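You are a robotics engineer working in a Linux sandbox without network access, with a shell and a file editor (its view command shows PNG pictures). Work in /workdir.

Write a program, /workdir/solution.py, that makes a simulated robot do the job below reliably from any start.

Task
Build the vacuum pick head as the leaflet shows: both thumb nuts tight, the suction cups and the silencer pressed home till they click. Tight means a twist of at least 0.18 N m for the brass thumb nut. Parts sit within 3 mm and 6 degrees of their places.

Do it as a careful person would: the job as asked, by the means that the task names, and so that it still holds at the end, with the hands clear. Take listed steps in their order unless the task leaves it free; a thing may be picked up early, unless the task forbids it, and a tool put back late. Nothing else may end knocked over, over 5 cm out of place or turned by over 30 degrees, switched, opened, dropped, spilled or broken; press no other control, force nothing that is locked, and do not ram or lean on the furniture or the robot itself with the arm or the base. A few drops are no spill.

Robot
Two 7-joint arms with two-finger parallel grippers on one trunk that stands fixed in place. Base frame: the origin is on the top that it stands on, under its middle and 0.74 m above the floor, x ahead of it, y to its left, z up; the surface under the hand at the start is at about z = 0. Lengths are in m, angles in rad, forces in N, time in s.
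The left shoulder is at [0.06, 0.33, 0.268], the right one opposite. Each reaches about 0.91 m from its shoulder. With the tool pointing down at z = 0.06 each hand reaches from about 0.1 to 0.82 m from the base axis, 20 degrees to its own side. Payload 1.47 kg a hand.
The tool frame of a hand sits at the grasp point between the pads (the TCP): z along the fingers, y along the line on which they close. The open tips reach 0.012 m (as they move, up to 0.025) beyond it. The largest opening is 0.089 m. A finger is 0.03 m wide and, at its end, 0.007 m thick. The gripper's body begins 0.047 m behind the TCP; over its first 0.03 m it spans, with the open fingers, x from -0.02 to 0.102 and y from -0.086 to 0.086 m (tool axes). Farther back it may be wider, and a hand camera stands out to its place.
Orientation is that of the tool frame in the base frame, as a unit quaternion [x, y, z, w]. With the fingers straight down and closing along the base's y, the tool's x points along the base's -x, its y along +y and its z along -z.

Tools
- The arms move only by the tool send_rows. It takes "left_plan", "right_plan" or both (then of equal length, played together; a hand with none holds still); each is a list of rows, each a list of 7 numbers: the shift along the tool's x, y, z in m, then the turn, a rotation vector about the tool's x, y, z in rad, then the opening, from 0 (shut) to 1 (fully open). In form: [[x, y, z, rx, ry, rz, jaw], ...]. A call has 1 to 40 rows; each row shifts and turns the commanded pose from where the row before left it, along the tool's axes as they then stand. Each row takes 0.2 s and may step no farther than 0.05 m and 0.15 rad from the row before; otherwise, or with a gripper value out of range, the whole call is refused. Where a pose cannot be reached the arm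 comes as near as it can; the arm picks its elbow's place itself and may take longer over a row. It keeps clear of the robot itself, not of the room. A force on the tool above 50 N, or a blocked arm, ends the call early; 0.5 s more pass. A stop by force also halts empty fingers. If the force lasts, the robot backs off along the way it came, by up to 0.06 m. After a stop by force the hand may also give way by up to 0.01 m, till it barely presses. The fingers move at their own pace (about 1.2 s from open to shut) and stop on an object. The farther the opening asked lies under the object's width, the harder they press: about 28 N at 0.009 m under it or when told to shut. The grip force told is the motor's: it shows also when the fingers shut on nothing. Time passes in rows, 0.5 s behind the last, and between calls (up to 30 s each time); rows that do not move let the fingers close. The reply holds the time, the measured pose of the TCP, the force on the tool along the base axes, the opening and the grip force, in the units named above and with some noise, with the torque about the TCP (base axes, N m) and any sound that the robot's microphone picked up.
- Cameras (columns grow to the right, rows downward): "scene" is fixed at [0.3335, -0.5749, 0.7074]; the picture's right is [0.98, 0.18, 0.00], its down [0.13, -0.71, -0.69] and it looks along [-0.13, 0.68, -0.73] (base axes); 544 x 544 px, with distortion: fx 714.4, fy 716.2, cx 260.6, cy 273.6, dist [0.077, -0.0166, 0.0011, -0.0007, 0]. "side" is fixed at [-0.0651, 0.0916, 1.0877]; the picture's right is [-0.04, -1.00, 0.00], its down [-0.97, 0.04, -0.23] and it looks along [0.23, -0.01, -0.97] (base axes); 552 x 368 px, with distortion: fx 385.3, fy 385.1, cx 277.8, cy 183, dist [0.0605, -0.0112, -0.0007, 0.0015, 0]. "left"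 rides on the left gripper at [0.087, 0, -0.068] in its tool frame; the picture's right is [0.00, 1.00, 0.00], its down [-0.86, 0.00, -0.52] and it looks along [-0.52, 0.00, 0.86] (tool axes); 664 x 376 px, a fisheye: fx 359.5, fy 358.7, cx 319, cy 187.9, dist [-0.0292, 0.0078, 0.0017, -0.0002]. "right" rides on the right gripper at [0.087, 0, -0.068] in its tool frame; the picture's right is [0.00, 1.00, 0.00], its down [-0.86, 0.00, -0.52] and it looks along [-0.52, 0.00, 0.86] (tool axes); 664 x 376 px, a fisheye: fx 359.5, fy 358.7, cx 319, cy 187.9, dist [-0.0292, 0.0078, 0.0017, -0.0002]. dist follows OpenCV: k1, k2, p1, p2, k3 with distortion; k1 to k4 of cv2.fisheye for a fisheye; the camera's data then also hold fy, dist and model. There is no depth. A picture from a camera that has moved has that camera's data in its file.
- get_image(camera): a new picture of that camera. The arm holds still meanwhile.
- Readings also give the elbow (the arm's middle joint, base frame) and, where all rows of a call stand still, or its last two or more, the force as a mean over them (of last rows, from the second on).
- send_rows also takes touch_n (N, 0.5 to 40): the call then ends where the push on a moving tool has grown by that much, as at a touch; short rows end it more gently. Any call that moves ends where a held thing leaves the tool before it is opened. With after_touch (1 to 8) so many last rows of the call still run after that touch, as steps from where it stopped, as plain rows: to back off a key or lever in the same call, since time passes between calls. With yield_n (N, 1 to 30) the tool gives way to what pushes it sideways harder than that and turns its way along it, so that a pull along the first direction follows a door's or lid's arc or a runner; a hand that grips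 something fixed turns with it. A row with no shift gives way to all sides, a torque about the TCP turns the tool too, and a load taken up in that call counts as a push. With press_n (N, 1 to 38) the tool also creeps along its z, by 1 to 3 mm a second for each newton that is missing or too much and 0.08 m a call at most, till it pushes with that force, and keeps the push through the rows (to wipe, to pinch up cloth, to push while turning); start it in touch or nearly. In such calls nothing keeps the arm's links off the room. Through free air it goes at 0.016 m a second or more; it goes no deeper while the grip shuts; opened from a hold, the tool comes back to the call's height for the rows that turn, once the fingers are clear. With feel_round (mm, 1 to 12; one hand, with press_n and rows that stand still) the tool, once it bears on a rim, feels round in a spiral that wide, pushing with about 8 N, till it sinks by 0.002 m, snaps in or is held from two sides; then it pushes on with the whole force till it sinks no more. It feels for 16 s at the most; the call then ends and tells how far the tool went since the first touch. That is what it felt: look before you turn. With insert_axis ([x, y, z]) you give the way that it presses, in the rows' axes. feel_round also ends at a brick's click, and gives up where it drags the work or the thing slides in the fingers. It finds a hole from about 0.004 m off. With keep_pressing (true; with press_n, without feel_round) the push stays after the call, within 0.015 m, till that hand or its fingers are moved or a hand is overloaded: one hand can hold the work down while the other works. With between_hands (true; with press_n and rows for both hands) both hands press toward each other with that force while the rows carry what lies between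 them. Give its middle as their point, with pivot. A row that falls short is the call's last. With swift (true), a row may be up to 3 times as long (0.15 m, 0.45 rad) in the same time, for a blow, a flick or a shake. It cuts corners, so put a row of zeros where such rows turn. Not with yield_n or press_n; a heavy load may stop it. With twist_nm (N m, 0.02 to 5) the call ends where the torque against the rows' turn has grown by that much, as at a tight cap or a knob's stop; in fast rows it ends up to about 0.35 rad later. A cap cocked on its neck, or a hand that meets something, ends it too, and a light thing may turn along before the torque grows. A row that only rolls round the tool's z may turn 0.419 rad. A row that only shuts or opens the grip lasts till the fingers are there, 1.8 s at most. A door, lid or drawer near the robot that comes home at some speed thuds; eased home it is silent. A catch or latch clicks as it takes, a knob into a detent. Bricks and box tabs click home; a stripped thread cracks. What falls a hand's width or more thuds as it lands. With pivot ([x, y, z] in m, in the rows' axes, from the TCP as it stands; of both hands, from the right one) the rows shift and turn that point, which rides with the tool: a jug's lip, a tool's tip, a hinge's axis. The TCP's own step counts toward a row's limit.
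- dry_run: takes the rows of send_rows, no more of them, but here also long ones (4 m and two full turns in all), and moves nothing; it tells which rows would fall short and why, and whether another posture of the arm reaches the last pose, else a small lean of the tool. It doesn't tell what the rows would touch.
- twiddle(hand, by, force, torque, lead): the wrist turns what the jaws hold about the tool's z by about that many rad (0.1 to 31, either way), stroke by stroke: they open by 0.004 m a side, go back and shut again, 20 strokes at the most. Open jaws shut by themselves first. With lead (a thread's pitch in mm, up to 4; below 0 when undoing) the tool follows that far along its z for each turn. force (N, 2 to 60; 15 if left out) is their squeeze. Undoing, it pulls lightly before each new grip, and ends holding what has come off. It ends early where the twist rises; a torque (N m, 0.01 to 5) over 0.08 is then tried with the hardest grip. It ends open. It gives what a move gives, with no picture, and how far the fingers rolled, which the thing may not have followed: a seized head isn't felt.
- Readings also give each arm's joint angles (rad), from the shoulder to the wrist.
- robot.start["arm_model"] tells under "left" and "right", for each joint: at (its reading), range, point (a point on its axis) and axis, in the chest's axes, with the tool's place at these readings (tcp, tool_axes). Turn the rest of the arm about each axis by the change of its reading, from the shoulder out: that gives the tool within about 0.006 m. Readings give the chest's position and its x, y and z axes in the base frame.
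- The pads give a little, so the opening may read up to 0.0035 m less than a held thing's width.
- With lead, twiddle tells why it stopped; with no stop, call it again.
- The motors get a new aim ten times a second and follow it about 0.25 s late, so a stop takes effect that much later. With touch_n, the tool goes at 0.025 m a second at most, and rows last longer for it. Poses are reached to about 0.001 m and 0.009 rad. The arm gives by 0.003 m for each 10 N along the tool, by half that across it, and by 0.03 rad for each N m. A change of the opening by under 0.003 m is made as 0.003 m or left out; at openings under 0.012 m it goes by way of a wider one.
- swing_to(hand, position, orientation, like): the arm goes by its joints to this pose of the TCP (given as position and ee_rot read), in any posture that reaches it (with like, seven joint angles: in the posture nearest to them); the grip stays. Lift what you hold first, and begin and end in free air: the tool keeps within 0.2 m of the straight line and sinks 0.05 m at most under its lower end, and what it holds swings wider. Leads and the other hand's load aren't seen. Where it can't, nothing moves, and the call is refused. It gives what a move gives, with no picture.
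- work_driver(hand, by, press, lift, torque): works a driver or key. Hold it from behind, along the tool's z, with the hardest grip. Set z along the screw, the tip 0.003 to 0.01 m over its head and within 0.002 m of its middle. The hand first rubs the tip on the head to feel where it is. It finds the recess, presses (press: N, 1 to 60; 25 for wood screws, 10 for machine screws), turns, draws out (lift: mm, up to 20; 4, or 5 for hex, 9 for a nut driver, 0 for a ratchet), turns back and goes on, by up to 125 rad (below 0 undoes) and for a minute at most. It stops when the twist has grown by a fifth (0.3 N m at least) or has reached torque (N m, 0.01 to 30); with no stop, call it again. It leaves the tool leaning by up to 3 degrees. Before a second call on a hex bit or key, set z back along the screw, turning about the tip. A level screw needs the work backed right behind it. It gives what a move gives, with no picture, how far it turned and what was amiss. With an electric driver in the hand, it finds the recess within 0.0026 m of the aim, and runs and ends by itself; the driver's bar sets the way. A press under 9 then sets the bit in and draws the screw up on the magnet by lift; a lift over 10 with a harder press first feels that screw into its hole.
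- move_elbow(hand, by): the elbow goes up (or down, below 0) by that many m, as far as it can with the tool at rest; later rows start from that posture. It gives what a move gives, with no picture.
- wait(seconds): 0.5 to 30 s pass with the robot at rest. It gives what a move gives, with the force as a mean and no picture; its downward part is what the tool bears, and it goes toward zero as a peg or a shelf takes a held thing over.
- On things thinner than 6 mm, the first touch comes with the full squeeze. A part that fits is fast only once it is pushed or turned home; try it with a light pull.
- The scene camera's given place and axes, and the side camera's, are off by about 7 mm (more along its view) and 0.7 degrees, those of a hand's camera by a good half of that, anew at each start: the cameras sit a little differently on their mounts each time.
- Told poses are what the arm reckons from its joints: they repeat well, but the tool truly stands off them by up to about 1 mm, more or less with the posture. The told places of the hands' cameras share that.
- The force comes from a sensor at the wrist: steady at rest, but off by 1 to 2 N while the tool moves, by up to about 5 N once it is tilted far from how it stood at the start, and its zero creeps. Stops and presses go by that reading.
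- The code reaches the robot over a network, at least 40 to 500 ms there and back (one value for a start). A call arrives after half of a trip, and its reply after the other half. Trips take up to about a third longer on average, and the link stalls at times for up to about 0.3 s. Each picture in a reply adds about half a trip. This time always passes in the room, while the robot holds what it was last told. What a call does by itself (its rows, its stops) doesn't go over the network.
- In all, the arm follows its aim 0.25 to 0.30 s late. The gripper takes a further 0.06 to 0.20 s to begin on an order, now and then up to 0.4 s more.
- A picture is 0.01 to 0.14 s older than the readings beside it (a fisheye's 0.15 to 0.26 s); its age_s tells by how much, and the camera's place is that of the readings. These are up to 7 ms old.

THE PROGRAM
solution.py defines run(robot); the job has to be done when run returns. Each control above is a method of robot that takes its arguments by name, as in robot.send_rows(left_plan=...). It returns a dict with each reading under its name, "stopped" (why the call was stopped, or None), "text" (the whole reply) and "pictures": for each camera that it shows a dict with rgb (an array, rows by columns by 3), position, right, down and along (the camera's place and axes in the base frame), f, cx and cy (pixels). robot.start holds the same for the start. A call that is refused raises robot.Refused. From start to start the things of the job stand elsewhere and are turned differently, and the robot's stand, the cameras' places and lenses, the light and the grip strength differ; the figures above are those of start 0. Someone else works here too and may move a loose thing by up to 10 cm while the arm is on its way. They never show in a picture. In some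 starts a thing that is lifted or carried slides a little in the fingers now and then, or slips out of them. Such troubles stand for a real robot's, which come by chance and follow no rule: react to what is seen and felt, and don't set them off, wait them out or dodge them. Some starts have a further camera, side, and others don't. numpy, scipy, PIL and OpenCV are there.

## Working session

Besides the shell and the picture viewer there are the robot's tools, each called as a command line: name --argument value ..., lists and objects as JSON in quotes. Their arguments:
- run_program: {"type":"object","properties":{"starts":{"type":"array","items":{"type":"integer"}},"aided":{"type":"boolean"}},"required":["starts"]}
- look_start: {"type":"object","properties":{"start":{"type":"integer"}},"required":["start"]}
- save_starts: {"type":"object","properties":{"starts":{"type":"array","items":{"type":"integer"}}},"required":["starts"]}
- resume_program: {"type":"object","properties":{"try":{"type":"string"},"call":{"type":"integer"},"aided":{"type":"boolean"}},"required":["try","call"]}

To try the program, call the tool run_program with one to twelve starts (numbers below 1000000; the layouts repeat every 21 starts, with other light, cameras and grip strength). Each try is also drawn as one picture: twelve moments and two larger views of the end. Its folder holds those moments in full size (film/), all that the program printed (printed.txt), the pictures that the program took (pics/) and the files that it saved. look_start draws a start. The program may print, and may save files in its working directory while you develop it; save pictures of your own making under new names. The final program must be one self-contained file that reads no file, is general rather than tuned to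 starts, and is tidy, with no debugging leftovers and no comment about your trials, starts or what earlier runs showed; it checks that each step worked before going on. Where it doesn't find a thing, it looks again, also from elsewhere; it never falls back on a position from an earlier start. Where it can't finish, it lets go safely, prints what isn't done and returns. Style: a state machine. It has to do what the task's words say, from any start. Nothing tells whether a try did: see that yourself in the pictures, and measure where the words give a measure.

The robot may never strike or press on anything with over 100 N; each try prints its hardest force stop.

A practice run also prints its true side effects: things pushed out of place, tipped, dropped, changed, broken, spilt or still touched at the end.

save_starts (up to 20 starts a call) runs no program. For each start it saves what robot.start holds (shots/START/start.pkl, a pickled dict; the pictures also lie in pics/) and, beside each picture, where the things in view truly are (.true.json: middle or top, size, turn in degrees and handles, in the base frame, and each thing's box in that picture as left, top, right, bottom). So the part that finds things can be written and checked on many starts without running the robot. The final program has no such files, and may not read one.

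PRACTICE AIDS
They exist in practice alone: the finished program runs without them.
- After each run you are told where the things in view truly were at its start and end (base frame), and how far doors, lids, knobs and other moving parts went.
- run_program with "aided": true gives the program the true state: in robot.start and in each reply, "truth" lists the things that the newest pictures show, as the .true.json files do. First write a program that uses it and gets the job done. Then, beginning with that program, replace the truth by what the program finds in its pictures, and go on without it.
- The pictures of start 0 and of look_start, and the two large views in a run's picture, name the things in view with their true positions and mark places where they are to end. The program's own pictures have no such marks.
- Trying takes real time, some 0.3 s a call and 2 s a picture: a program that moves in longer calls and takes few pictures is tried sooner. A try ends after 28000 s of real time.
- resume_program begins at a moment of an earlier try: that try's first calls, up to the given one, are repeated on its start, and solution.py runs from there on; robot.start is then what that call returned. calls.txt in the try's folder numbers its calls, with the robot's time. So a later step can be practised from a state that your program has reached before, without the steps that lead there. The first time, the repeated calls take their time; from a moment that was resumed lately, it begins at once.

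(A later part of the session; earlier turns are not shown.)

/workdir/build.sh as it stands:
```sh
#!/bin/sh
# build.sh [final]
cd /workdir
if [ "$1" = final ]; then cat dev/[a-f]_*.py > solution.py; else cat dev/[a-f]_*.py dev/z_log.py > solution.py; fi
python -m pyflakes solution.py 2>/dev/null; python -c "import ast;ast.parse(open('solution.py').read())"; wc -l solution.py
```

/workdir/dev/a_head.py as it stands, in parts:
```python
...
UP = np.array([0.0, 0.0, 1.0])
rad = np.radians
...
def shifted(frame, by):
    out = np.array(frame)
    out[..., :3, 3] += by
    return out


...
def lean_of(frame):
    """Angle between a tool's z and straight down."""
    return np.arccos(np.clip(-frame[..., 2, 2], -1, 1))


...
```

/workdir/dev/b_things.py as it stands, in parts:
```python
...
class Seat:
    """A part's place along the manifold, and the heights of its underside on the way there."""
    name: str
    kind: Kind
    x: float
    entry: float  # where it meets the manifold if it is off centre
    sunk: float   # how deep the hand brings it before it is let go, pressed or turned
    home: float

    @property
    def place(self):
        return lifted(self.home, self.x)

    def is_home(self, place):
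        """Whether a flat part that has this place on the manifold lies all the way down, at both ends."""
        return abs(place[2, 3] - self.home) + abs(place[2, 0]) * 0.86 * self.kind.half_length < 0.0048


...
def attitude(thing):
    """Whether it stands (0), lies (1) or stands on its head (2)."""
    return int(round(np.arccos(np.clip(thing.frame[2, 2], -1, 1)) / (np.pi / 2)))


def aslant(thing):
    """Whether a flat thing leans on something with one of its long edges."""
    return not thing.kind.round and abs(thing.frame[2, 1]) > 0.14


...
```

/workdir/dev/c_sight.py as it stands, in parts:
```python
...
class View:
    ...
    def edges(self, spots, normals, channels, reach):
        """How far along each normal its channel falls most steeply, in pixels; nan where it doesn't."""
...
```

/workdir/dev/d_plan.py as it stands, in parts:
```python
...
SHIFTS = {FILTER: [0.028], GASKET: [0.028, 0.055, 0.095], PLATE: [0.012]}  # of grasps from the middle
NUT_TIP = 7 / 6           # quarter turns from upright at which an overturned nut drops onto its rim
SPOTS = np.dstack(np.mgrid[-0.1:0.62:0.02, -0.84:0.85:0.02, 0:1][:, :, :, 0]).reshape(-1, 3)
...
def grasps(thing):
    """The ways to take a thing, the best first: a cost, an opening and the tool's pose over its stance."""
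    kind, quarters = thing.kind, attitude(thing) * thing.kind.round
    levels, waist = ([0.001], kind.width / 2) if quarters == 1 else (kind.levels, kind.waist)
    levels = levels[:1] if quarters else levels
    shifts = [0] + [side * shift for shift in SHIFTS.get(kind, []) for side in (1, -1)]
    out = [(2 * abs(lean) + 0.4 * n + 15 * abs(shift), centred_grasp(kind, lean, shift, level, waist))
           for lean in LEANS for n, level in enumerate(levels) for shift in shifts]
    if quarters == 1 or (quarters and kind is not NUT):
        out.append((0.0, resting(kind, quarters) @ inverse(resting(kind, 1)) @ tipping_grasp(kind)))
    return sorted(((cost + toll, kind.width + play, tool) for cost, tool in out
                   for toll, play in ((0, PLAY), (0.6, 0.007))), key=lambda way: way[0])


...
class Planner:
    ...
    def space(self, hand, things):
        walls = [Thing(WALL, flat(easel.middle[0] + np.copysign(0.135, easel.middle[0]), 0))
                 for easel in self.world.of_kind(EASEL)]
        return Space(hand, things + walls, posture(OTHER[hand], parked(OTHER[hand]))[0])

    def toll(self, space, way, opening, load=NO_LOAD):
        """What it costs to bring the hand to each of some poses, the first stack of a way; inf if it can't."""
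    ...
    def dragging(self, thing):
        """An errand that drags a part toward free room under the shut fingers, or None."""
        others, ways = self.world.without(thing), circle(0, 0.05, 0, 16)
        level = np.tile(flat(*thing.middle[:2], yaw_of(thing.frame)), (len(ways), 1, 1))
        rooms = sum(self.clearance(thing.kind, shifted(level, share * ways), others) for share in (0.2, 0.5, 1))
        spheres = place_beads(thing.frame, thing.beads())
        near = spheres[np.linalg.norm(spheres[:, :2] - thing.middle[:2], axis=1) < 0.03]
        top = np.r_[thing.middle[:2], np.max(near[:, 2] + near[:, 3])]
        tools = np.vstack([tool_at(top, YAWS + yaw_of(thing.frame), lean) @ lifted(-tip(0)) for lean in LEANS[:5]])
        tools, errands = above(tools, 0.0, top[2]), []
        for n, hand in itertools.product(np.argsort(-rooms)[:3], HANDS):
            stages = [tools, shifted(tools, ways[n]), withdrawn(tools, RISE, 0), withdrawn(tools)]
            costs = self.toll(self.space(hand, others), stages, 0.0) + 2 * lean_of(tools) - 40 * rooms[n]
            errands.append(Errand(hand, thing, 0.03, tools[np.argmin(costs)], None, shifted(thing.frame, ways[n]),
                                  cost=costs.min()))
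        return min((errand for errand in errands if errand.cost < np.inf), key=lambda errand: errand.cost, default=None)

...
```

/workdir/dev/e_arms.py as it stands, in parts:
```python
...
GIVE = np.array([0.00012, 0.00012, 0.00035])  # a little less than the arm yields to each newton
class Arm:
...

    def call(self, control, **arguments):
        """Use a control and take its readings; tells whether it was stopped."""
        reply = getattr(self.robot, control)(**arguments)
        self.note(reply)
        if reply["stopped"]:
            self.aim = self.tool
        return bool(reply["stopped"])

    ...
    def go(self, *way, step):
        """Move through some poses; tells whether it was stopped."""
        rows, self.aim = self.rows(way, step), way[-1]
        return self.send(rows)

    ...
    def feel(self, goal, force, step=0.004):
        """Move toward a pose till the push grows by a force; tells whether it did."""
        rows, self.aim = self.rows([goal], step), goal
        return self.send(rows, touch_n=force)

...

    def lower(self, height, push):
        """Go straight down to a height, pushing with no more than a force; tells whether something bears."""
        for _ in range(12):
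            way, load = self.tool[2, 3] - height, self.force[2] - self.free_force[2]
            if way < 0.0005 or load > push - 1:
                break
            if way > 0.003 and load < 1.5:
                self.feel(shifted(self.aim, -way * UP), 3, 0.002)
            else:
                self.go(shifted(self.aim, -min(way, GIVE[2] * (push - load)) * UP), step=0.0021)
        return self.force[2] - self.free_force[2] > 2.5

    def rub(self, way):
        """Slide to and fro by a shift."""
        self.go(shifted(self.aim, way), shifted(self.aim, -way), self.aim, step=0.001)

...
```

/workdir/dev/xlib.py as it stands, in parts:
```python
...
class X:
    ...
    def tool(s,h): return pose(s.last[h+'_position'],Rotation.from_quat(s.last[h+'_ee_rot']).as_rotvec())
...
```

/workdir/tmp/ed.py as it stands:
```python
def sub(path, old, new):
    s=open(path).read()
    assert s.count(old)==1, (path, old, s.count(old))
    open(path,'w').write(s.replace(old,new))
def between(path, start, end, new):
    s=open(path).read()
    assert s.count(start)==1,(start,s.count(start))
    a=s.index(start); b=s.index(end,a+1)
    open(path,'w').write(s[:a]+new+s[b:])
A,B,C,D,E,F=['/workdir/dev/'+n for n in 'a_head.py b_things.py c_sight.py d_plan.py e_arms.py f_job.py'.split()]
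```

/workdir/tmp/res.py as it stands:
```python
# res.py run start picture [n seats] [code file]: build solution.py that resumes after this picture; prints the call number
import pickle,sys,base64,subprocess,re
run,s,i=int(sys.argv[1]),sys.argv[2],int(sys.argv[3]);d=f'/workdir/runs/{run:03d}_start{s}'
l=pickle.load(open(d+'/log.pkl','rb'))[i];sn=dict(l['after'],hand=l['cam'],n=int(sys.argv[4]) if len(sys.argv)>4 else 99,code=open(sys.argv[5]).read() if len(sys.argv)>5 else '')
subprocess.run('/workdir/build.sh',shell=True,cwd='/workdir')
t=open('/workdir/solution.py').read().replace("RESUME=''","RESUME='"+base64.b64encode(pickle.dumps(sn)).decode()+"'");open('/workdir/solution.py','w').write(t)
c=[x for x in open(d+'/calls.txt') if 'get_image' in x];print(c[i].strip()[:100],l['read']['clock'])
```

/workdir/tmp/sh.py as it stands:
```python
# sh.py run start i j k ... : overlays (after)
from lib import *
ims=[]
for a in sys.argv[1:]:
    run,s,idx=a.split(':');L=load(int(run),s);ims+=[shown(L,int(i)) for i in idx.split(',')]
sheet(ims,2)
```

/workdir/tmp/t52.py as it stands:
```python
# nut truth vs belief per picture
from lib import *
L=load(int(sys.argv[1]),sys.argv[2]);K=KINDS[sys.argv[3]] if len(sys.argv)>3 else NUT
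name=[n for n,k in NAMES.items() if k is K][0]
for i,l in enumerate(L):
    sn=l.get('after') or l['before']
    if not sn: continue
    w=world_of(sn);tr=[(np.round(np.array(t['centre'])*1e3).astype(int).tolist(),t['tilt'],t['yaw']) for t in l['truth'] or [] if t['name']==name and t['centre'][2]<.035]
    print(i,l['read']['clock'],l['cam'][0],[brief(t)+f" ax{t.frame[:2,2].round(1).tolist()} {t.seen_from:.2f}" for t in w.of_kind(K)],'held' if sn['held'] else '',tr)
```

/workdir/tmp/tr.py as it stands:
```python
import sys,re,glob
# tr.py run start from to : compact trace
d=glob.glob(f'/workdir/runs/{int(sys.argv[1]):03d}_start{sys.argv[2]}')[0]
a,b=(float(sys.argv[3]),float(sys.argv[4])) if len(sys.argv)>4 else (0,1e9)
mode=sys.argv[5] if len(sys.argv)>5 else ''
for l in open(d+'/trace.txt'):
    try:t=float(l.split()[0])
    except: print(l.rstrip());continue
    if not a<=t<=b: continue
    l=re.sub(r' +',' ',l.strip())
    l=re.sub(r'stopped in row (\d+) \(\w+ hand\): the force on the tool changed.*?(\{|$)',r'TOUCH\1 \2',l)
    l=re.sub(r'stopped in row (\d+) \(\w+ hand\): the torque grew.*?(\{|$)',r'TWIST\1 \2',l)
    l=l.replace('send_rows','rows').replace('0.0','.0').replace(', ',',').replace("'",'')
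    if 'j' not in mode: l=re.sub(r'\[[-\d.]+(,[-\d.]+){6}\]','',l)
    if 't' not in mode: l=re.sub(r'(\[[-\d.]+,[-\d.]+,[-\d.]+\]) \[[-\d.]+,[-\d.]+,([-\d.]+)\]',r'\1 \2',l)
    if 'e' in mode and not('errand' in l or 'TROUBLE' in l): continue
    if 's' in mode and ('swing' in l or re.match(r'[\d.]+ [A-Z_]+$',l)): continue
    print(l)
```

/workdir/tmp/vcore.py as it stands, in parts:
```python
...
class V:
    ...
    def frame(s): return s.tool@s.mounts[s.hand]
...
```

```bash
cd /workdir/tmp && export OMP_NUM_THREADS=1 && python - <<'E'
from ed import *
between(E,'    def lower(self, height, push):','    def rub(','''    def lower(self, height, push):
        """Go straight down to a height, pushing with no more than a force; tells whether something bears."""
        if self.tool[2, 3] > height + 0.003 and self.load < 1.5:
            self.feel(shifted(self.aim, (height - self.tool[2, 3]) * UP), 3, 0.002)
        for _ in range(16):
            way = self.tool[2, 3] - height
            if way < 0.0005 or self.load > push - 1:
                break
            self.go(shifted(self.aim, -min(way, GIVE[2] * (push - self.load)) * UP), step=0.0021)
        return self.load > 2.5

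''')
sub(E,'''    def call(self, control, **arguments):''','''    @property
    def load(self):
        """How hard it pushes down."""
        return self.force[2] - self.free_force[2]

    def call(self, control, **arguments):''')
sub(D,'''            costs = self.toll(self.space(hand, others), stages, 0.0) + 2 * lean_of(tools) - 40 * rooms[n]
''','''            costs = self.toll(self.space(hand, others), stages, 0.0) + 2 * lean_of(tools) - 40 * rooms[n]
            costs += 4 * np.abs(tools[:, :3, 1] @ thing.frame[:3, 0])
''')
E
cd .. && python tmp/res.py 16 9 26 1
```

```text
2305 solution.py
152 250.8 s get_image 250.5
```

resume_program --try "016_start9" --call 152 --aided true

```text
start 9: the program ran to its end; ended at 845 s after 334 calls; force stops 0; side effects: none; picture: runs/021_start9/film.png
truly, at the start (base frame, m): sintered filter middle [0.351, -0.102, 0.007], turned 60.0 degrees; hard gasket middle [0.147, 0.57, 0.016], turned -92.0 degrees; cup plate middle [0.245, 0.531, 0.024], turned 78.0 degrees; brass thumb nut middle [0.11, 0.032, 0.008], turned -51.0 degrees; brass thumb nut middle [0.136, -0.032, 0.008], turned -165.0 degrees; suction cup middle [0.349, 0.204, 0.012], turned 151.0 degrees; suction cup middle [0.223, -0.172, 0.012], turned 50.0 degrees; suction cup middle [-0.037, 0.121, 0.012], turned -118.0 degrees; suction cup middle [0.203, -0.068, 0.012], turned -90.0 degrees; suction cup middle [0.338, -0.112, 0.025], turned -102.0 degrees; plug-in silencer middle [0.136, -0.226, 0.02], turned -114.0 degrees; pick head leaflet middle [0.496, 0.334, 0.133], turned -86.0 degrees; peg board middle [0.257, -0.062, 0.011], turned -90.0 degrees; vacuum manifold middle [0.16, 0.235, 0.024], turned -90.0 degrees
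truly, at the end (base frame, m): sintered filter middle [0.308, 0.142, 0.021], turned 120.0 degrees; hard gasket middle [0.251, 0.163, 0.024], turned -60.0 degrees; cup plate middle [0.245, 0.531, 0.024], turned 78.0 degrees; brass thumb nut middle [0.11, 0.032, 0.008], turned -51.0 degrees; brass thumb nut middle [0.136, -0.032, 0.008], turned -165.0 degrees; suction cup middle [0.324, 0.201, 0.008], turned -88.0 degrees; suction cup middle [0.223, -0.172, 0.012], turned 50.0 degrees; suction cup middle [-0.037, 0.121, 0.012], turned -118.0 degrees; suction cup middle [0.203, -0.068, 0.012], turned -90.0 degrees; suction cup middle [0.399, -0.14, 0.012], turned -117.0 degrees; plug-in silencer middle [0.136, -0.226, 0.02], turned -114.0 degrees
[313 p3] GRASP: the fingers shut on 0.0419 m instead of the gasket
[338 p5] GRASP: the fingers shut on 0.0422 m instead of the gasket
[381 p7] GRASP: the fingers shut on 0.0406 m instead of the gasket
[406 p9] GRASP: the fingers shut on 0.0038 m instead of the gasket
[412 p10] CHOOSE: the gasket does not show clearly
[597 p39] SEARCH: a swing was refused
Not done: gasket over the studs
clock 844.5 pictures 78 cpu 80
```

```bash
cd /workdir/tmp && export OMP_NUM_THREADS=1 && python tr.py 21 9 0 450 e | cut -c1-170;  python tr.py 21 9 268 316 s | cut -c1-140; python t52.py 21 9 gasket | cut -c1-150 | head -14; python sh.py 21:9:2,3,4,7,9,10,11,12
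```

```text
254.3 errand left gasket att 0 -> DRAG cost 1.7 open .030 lean 0 [0.2769 0.1232 .0499] [0.2502 0.1653 .0103] cpu 3.7
264.2 errand left gasket att 0 -> DRAG cost 1.2 open .030 lean 0 [0.2765 0.1227 .0543] [0.2498 0.1648 .0139] cpu 2.8
295.4 errand left gasket att 0 -> aside cost 4.2 open .064 lean -15 [0.2031 0.2401 .0254] [0.4800 -.0401 .0122] cpu 2.5
304.8 errand left gasket att 0 -> aside cost 4.1 open .064 lean -14 [0.2031 0.2398 .0254] [0.4800 -.0401 .0124] cpu 2.2
313.4 TROUBLE GRASP the fingers shut on .0419 m instead of the gasket
319.0 errand left gasket att 0 -> aside cost 4.8 open .064 lean 14 [0.2040 0.2408 .0253] [0.4800 -.0398 .0128] cpu 2.2
327.7 errand left gasket att 0 -> aside cost 4.4 open .064 lean 15 [0.2031 0.2416 .0254] [0.4800 -0.1200 .0125] cpu 2.8
337.9 TROUBLE GRASP the fingers shut on .0422 m instead of the gasket
343.9 errand right gasket att 0 -> aside cost 6.0 open .064 lean -0 [0.2011 0.2450 .0224] [0.4800 -.0400 .0124] cpu 4.1
371.7 errand right gasket att 0 -> aside cost 3.6 open .064 lean -15 [0.2044 0.2414 .0254] [0.1201 0.1400 .0128] cpu 2.3
380.7 TROUBLE GRASP the fingers shut on .0406 m instead of the gasket
387.3 errand right gasket att 0 -> aside cost 3.9 open .064 lean 14 [0.2060 0.2422 .0254] [0.1199 0.1400 .0133] cpu 2.3
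396.2 errand right gasket att 0 -> aside cost 3.3 open .064 lean 15 [0.2051 0.2427 .0254] [0.1201 0.1400 .0130] cpu 2.2
405.5 TROUBLE GRASP the fingers shut on .0038 m instead of the gasket
412.1 TROUBLE CHOOSE the gasket does not show clearly
270.7 rows l 1 [0.2769 0.1235 0.1351] [-0.2,.0,0.1] .01 .0 
272.6 rows l 4 [0.2762 0.1229 .0691] [-0.8,0.3,-0.1] .0 .0 
276.4 rows l 23 {touch_n: 3} [0.2762 0.1229 .0459] [-0.1,0.1,0.4] .0 .0  TOUCH15 
277.4 rows l 1 [0.2764 0.1225 .0456] [-1.6,0.8,4.6] .02 .0 
278.4 rows l 1 [0.2763 0.1224 .0455] [-1.7,0.6,4.5] .01 .0 
279.4 rows l 1 [0.2763 0.1224 .0455] [-1.7,0.4,4.4] .01 .0 
280.4 rows l 1 [0.2764 0.1220 .0451] [-2.8,1.0,7.2] .02 .0 
281.9 rows l 3 {touch_n: 15} [0.2706 0.1300 .0445] [-1.7,-2.5,4.0] -.02 .0 
282.9 rows l 1 [0.2706 0.1300 .0444] [-2.0,-1.3,5.5] .0 .0 
284.3 rows l 3 {touch_n: 15} [0.2655 0.1377 .0440] [-1.9,-3.0,4.3] -.03 .0 
285.3 rows l 1 [0.2655 0.1378 .0440] [-1.9,-3.0,4.3] -.02 .0 
286.4 rows l 1 [0.2655 0.1379 .0439] [-3.9,-3.2,7.4] -.01 .0 
287.8 rows l 3 {touch_n: 15} [0.2607 0.1449 .0437] [-3.0,-5.3,6.5] -.04 .0 
289.2 rows l 3 {touch_n: 15} [0.2546 0.1539 .0430] [-2.3,-4.0,5.7] -.04 .0 
290.7 rows l 3 {touch_n: 15} [0.2492 0.1624 .0427] [-2.1,-2.9,4.7] -.03 .0 
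292.5 rows l 5 [0.2756 0.1221 0.1391] [.0,.0,-0.1] .01 .0 
294.1 rows l 1 [0.2758 0.1221 0.1391] [0.2,-0.1,.0] .01 .0301 
295.4 picture 2
295.4 errand left gasket att 0 -> aside cost 4.2 open .064 lean -15 [0.2031 0.2401 .0254] [0.4800 -.0401 .0122] cpu 2.5
303.5 rows l 1 [0.2081 0.2305 0.1091] [-0.1,-0.1,.0] .0 .064 
304.8 picture 3
304.8 errand left gasket att 0 -> aside cost 4.1 open .064 lean -14 [0.2031 0.2398 .0254] [0.4800 -.0401 .0124] cpu 2.2
309.4 rows l 4 [0.2056 0.2350 .0452] [-0.1,0.1,-0.2] .02 .064 
311.2 rows l 5 {touch_n: 4} [0.2035 0.2387 .0257] [-0.3,0.1,-0.2] .01 .064 
313.4 rows l 1 [0.2037 0.2389 .0270] [0.5,-0.4,2.6] .02 .0419 
313.4 TROUBLE GRASP the fingers shut on .0419 m instead of the gasket
0 254.3 l ['gasket[277, 123, 12]* ax[-0.5, -0.3] 0.33']  [([276, 122, 16], 38, -61.0)]
1 264.2 l ['gasket[277, 123, 16]* ax[-0.5, -0.3] 0.20']  [([276, 122, 16], 38, -61.0)]
2 295.4 l ['gasket[247, 160, 13]* ax[-0.4, -0.2] 0.23']  [([246, 161, 14], 31, -61.0)]
3 304.8 l ['gasket[247, 160, 16]* ax[-0.5, -0.2] 0.14']  [([246, 161, 14], 31, -61.0)]
4 319.0 l ['gasket[248, 161, 16]* ax[-0.5, -0.3] 0.14']  [([247, 161, 14], 32, -61.0)]
5 327.7 l ['gasket[247, 162, 14]* ax[-0.5, -0.3] 0.22']  [([247, 161, 14], 32, -61.0)]
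6 343.9 l ['gasket[247, 162, 14]* ax[-0.4, -0.3] 0.22']  [([247, 161, 14], 32, -61.0)]
7 371.7 r ['gasket[249, 162, 16]* ax[-0.5, -0.3] 0.16']  [([247, 161, 14], 32, -61.0)]
8 387.3 r ['gasket[250, 163, 17]* ax[-0.5, -0.3] 0.14']  [([248, 162, 15], 33, -61.0)]
9 396.2 r ['gasket[249, 163, 16]* ax[-0.5, -0.3] 0.24']  [([248, 162, 15], 33, -61.0)]
10 412.1 r ['gasket[249, 163, 16] ax[-0.5, -0.3] 0.24']  [([251, 163, 24], 90, -60.0)]
11 419.3 r []  [([251, 163, 24], 90, -60.0)]
12 425.7 r []  [([251, 163, 24], 90, -60.0)]
13 430.1 r []  [([251, 163, 24], 90, -60.0)]
```

View /workdir/tmp/m.png

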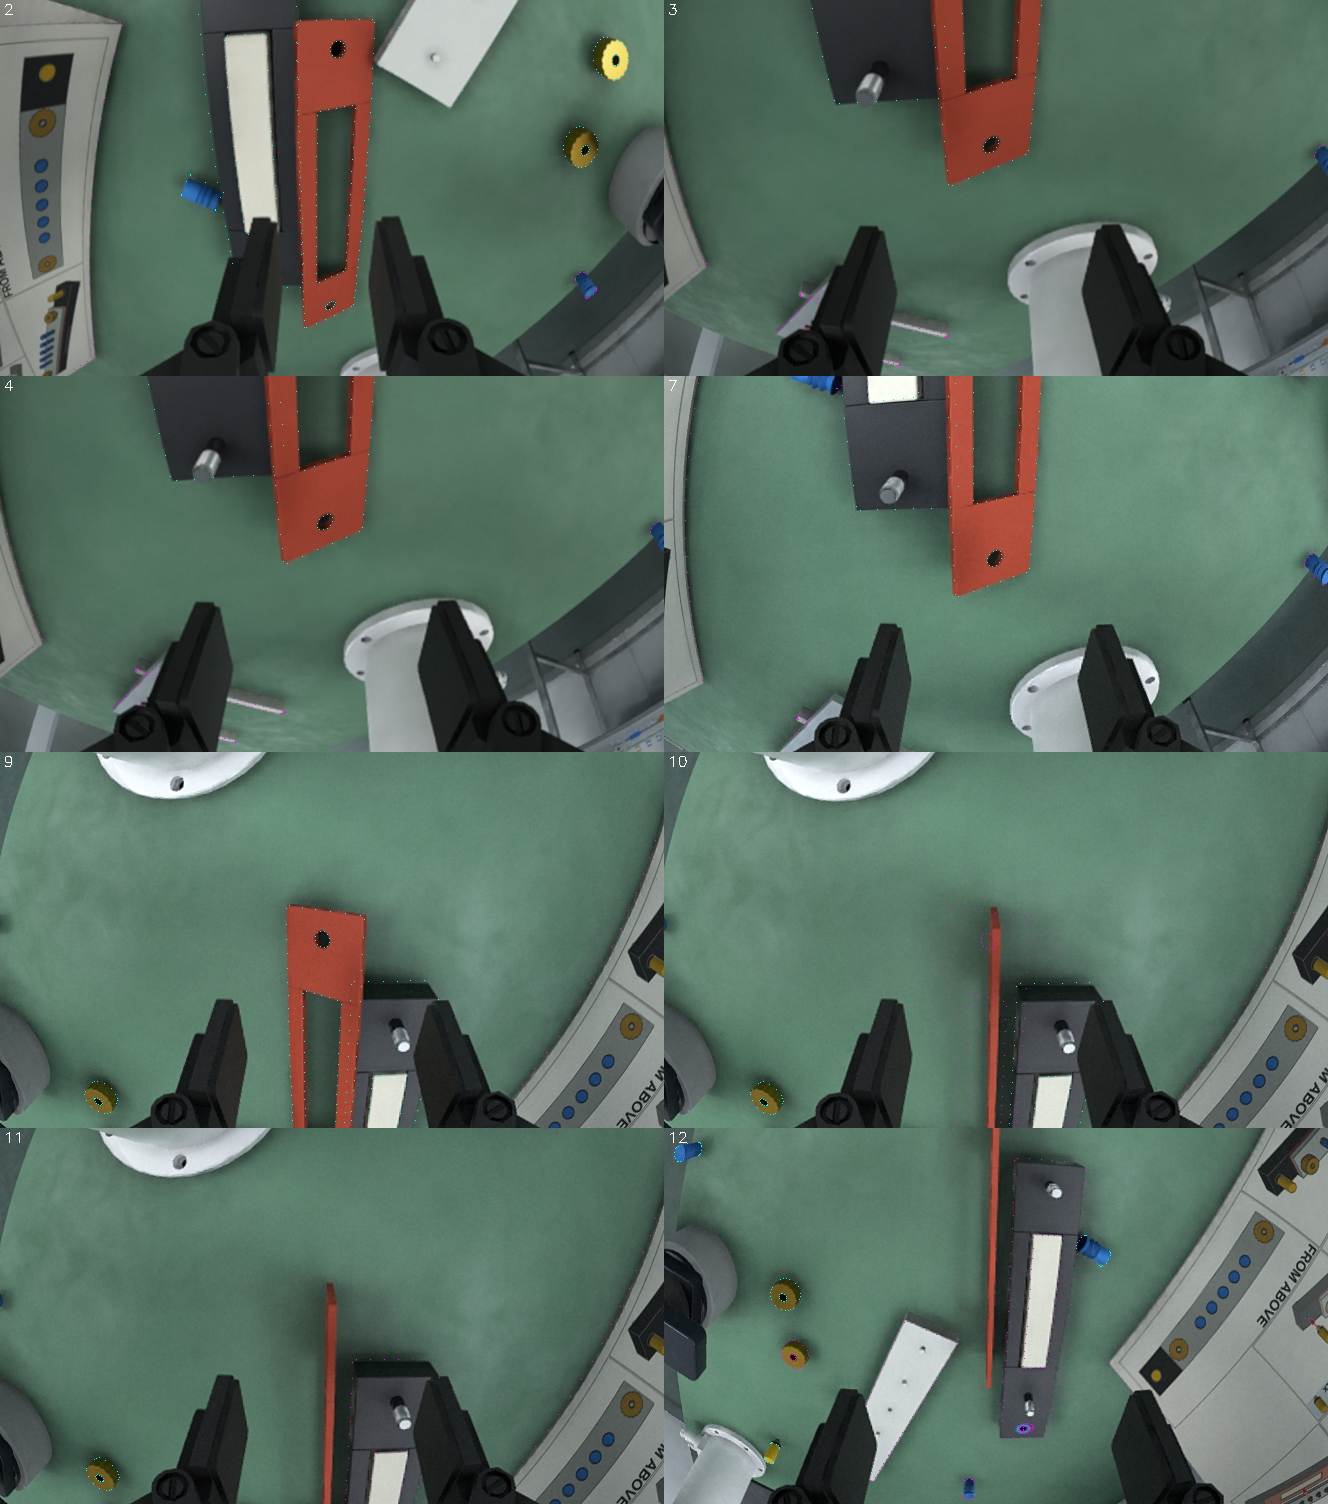

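```bash
cd /workdir/tmp && export OMP_NUM_THREADS=1 && python - <<'E'
from ed import *
sub(B,'''def aslant(thing):
    """Whether a flat thing leans on something with one of its long edges."""
    return not thing.kind.round and abs(thing.frame[2, 1]) > 0.14
''','''def aslant(thing, by=rad(8)):
    """Whether a flat thing leans on something with one of its long edges."""
    return not thing.kind.round and abs(thing.frame[2, 1]) > np.sin(by)
''')
sub(D,'''    kind, quarters = thing.kind, attitude(thing) * thing.kind.round
''','''    if aslant(thing, STEEP):
        return []
    kind, quarters = thing.kind, attitude(thing) * thing.kind.round
''')
sub(D,'''NUT_TIP = 7 / 6 ''','''STEEP = rad(24)           # a flat part that leans more would roll up between the fingers
NUT_TIP = 7 / 6 ''')
E
cd .. && python tmp/res.py 16 9 26 1
```

```text
2308 solution.py
152 250.8 s get_image 250.5
```

```bash
cd /workdir; ls; wc -l dev/*.py; tail -30 solution.py
```

```text
build.sh
dev
dev_bak_0400
dev_bak_0500
dev_bak_0620
pics
runs
shots
solution.py
start0
tmp
   229 dev/a_head.py
   283 dev/b_things.py
   594 dev/c_sight.py
   548 dev/d_plan.py
    34 dev/e1.py
    12 dev/e2.py
    38 dev/e3.py
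    39 dev/e4.py
   122 dev/e5.py
   155 dev/e_arms.py
   430 dev/f_job.py
    13 dev/x_lift.py
    35 dev/x_survey.py
    69 dev/xlib.py
    69 dev/z_log.py
  2670 total
        if st is State.END: continue
        def wrap_state(fn,name):
            def g():
                say(name); t=time.process_time()
                if name=='RELEASE' and job.errand.seat: say('  off',job.errand.seat.name,np.round(1e3*(inverse(job.errand.place)@job.arm.tool)[:3,3],1).tolist())
                try: nxt=fn()
                except Exception as x:
                    say('TROUBLE',name,x); print(f"[{last.get('clock',0):.0f} p{len(log)-1}]",end=' ')
                    if not isinstance(x,(Trouble,robot.Refused)):
                        traceback.print_exc(file=tr); fr=traceback.extract_tb(x.__traceback__)[-1]; print('BUG',fr.name,fr.lineno,end=' '); job.troubles+=5
                    raise
                finally: cpu.append(time.process_time()-t)
                e=job.errand
                if name=='CHOOSE' and nxt in(State.APPROACH,State.GRASP,State.DRAG): say('  errand',e.hand,e.thing.kind.name,'att',attitude(e.thing),'->',e.seat.name if e.seat else 'aside' if e.hold is not None else 'DRAG',f'cost {e.cost:.1f} open {e.opening:.3f} lean {np.degrees(np.arcsin(e.pick[2,0])):.0f}',f3(e.pick[:3,3]),f3(e.target[:3,3]),f'cpu {cpu[-1]:.1f}')
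                return nxt
            return g
        setattr(job,st.name.lower(),wrap_state(getattr(job,st.name.lower()),st.name))
    if RESUME:
        sn=pickle.loads(base64.b64decode(RESUME));K={k.name:k for k in (*FLAT_KINDS,*PARTS)}
        def unpack(t): return Thing(K[t['kind']],t['frame'].copy(),t['seen_from'],t['fresh'],{SEATS[i]:lifted(z,SEATS[i].x) if np.ndim(z)==0 else z for i,z in t['fitted'].items()})
        def survey():
            w=job.world=World.__new__(World);w.things=[unpack(t) for t in sn['things']];w.missing=[unpack(t) for t in sn['missing']];w.edges=sn['edges'];w.lost_at={}
            job.todo=SEATS[len(SEATS)-sn['todo']:len(SEATS)-sn['todo']+sn['n']];job.arm=job.arms[sn['hand']];job.planner=Planner(w,job.arm)
            for h,a in job.arms.items(): a.mount,a.tint=sn['mounts'][h],sn['tints'][h]
            job.arm.send([np.zeros(6)]);job.arm.swing(job.arm.joints,job.arm.tool);job.look();exec(sn['code'],globals(),dict(job=job,say=say));return State.CHOOSE
        job.survey=survey
    try: job.run()
    except Exception: traceback.print_exc(limit=-4,file=tr); print(traceback.format_exc(limit=-3))
    print(f"clock {last.get('clock')} pictures {len(log)} cpu {sum(cpu[1:]):.0f}")
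    pickle.dump(log,open('log.pkl','wb'))
```

resume_program --try "016_start9" --call 152 --aided true

```text
start 9: the program ran to its end; ended at 458 s after 127 calls; force stops 0; side effects: none; picture: runs/022_start9/film.png
truly, at the start (base frame, m): sintered filter middle [0.351, -0.102, 0.007], turned 60.0 degrees; hard gasket middle [0.147, 0.57, 0.016], turned -92.0 degrees; cup plate middle [0.245, 0.531, 0.024], turned 78.0 degrees; brass thumb nut middle [0.11, 0.032, 0.008], turned -51.0 degrees; brass thumb nut middle [0.136, -0.032, 0.008], turned -165.0 degrees; suction cup middle [0.349, 0.204, 0.012], turned 151.0 degrees; suction cup middle [0.223, -0.172, 0.012], turned 50.0 degrees; suction cup middle [-0.037, 0.121, 0.012], turned -118.0 degrees; suction cup middle [0.203, -0.068, 0.012], turned -90.0 degrees; suction cup middle [0.338, -0.112, 0.025], turned -102.0 degrees; plug-in silencer middle [0.136, -0.226, 0.02], turned -114.0 degrees; pick head leaflet middle [0.496, 0.334, 0.133], turned -86.0 degrees; peg board middle [0.257, -0.062, 0.011], turned -90.0 degrees; vacuum manifold middle [0.16, 0.235, 0.024], turned -90.0 degrees
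truly, at the end (base frame, m): sintered filter middle [0.308, 0.142, 0.021], turned 120.0 degrees; hard gasket middle [0.308, 0.142, 0.026], turned 119.0 degrees; cup plate middle [0.245, 0.531, 0.024], turned 78.0 degrees; brass thumb nut middle [0.11, 0.032, 0.008], turned -51.0 degrees; brass thumb nut middle [0.136, -0.032, 0.008], turned -165.0 degrees; suction cup middle [0.324, 0.201, 0.008], turned -88.0 degrees; suction cup middle [0.223, -0.172, 0.012], turned 50.0 degrees; suction cup middle [-0.037, 0.121, 0.012], turned -118.0 degrees; suction cup middle [0.203, -0.068, 0.012], turned -90.0 degrees; suction cup middle [0.399, -0.14, 0.012], turned -117.0 degrees; plug-in silencer middle [0.136, -0.226, 0.02], turned -114.0 degrees
[376 p8] CARRY: the gasket is not in the fingers
The pick head is built.
clock 457.4 pictures 15 cpu 27
```

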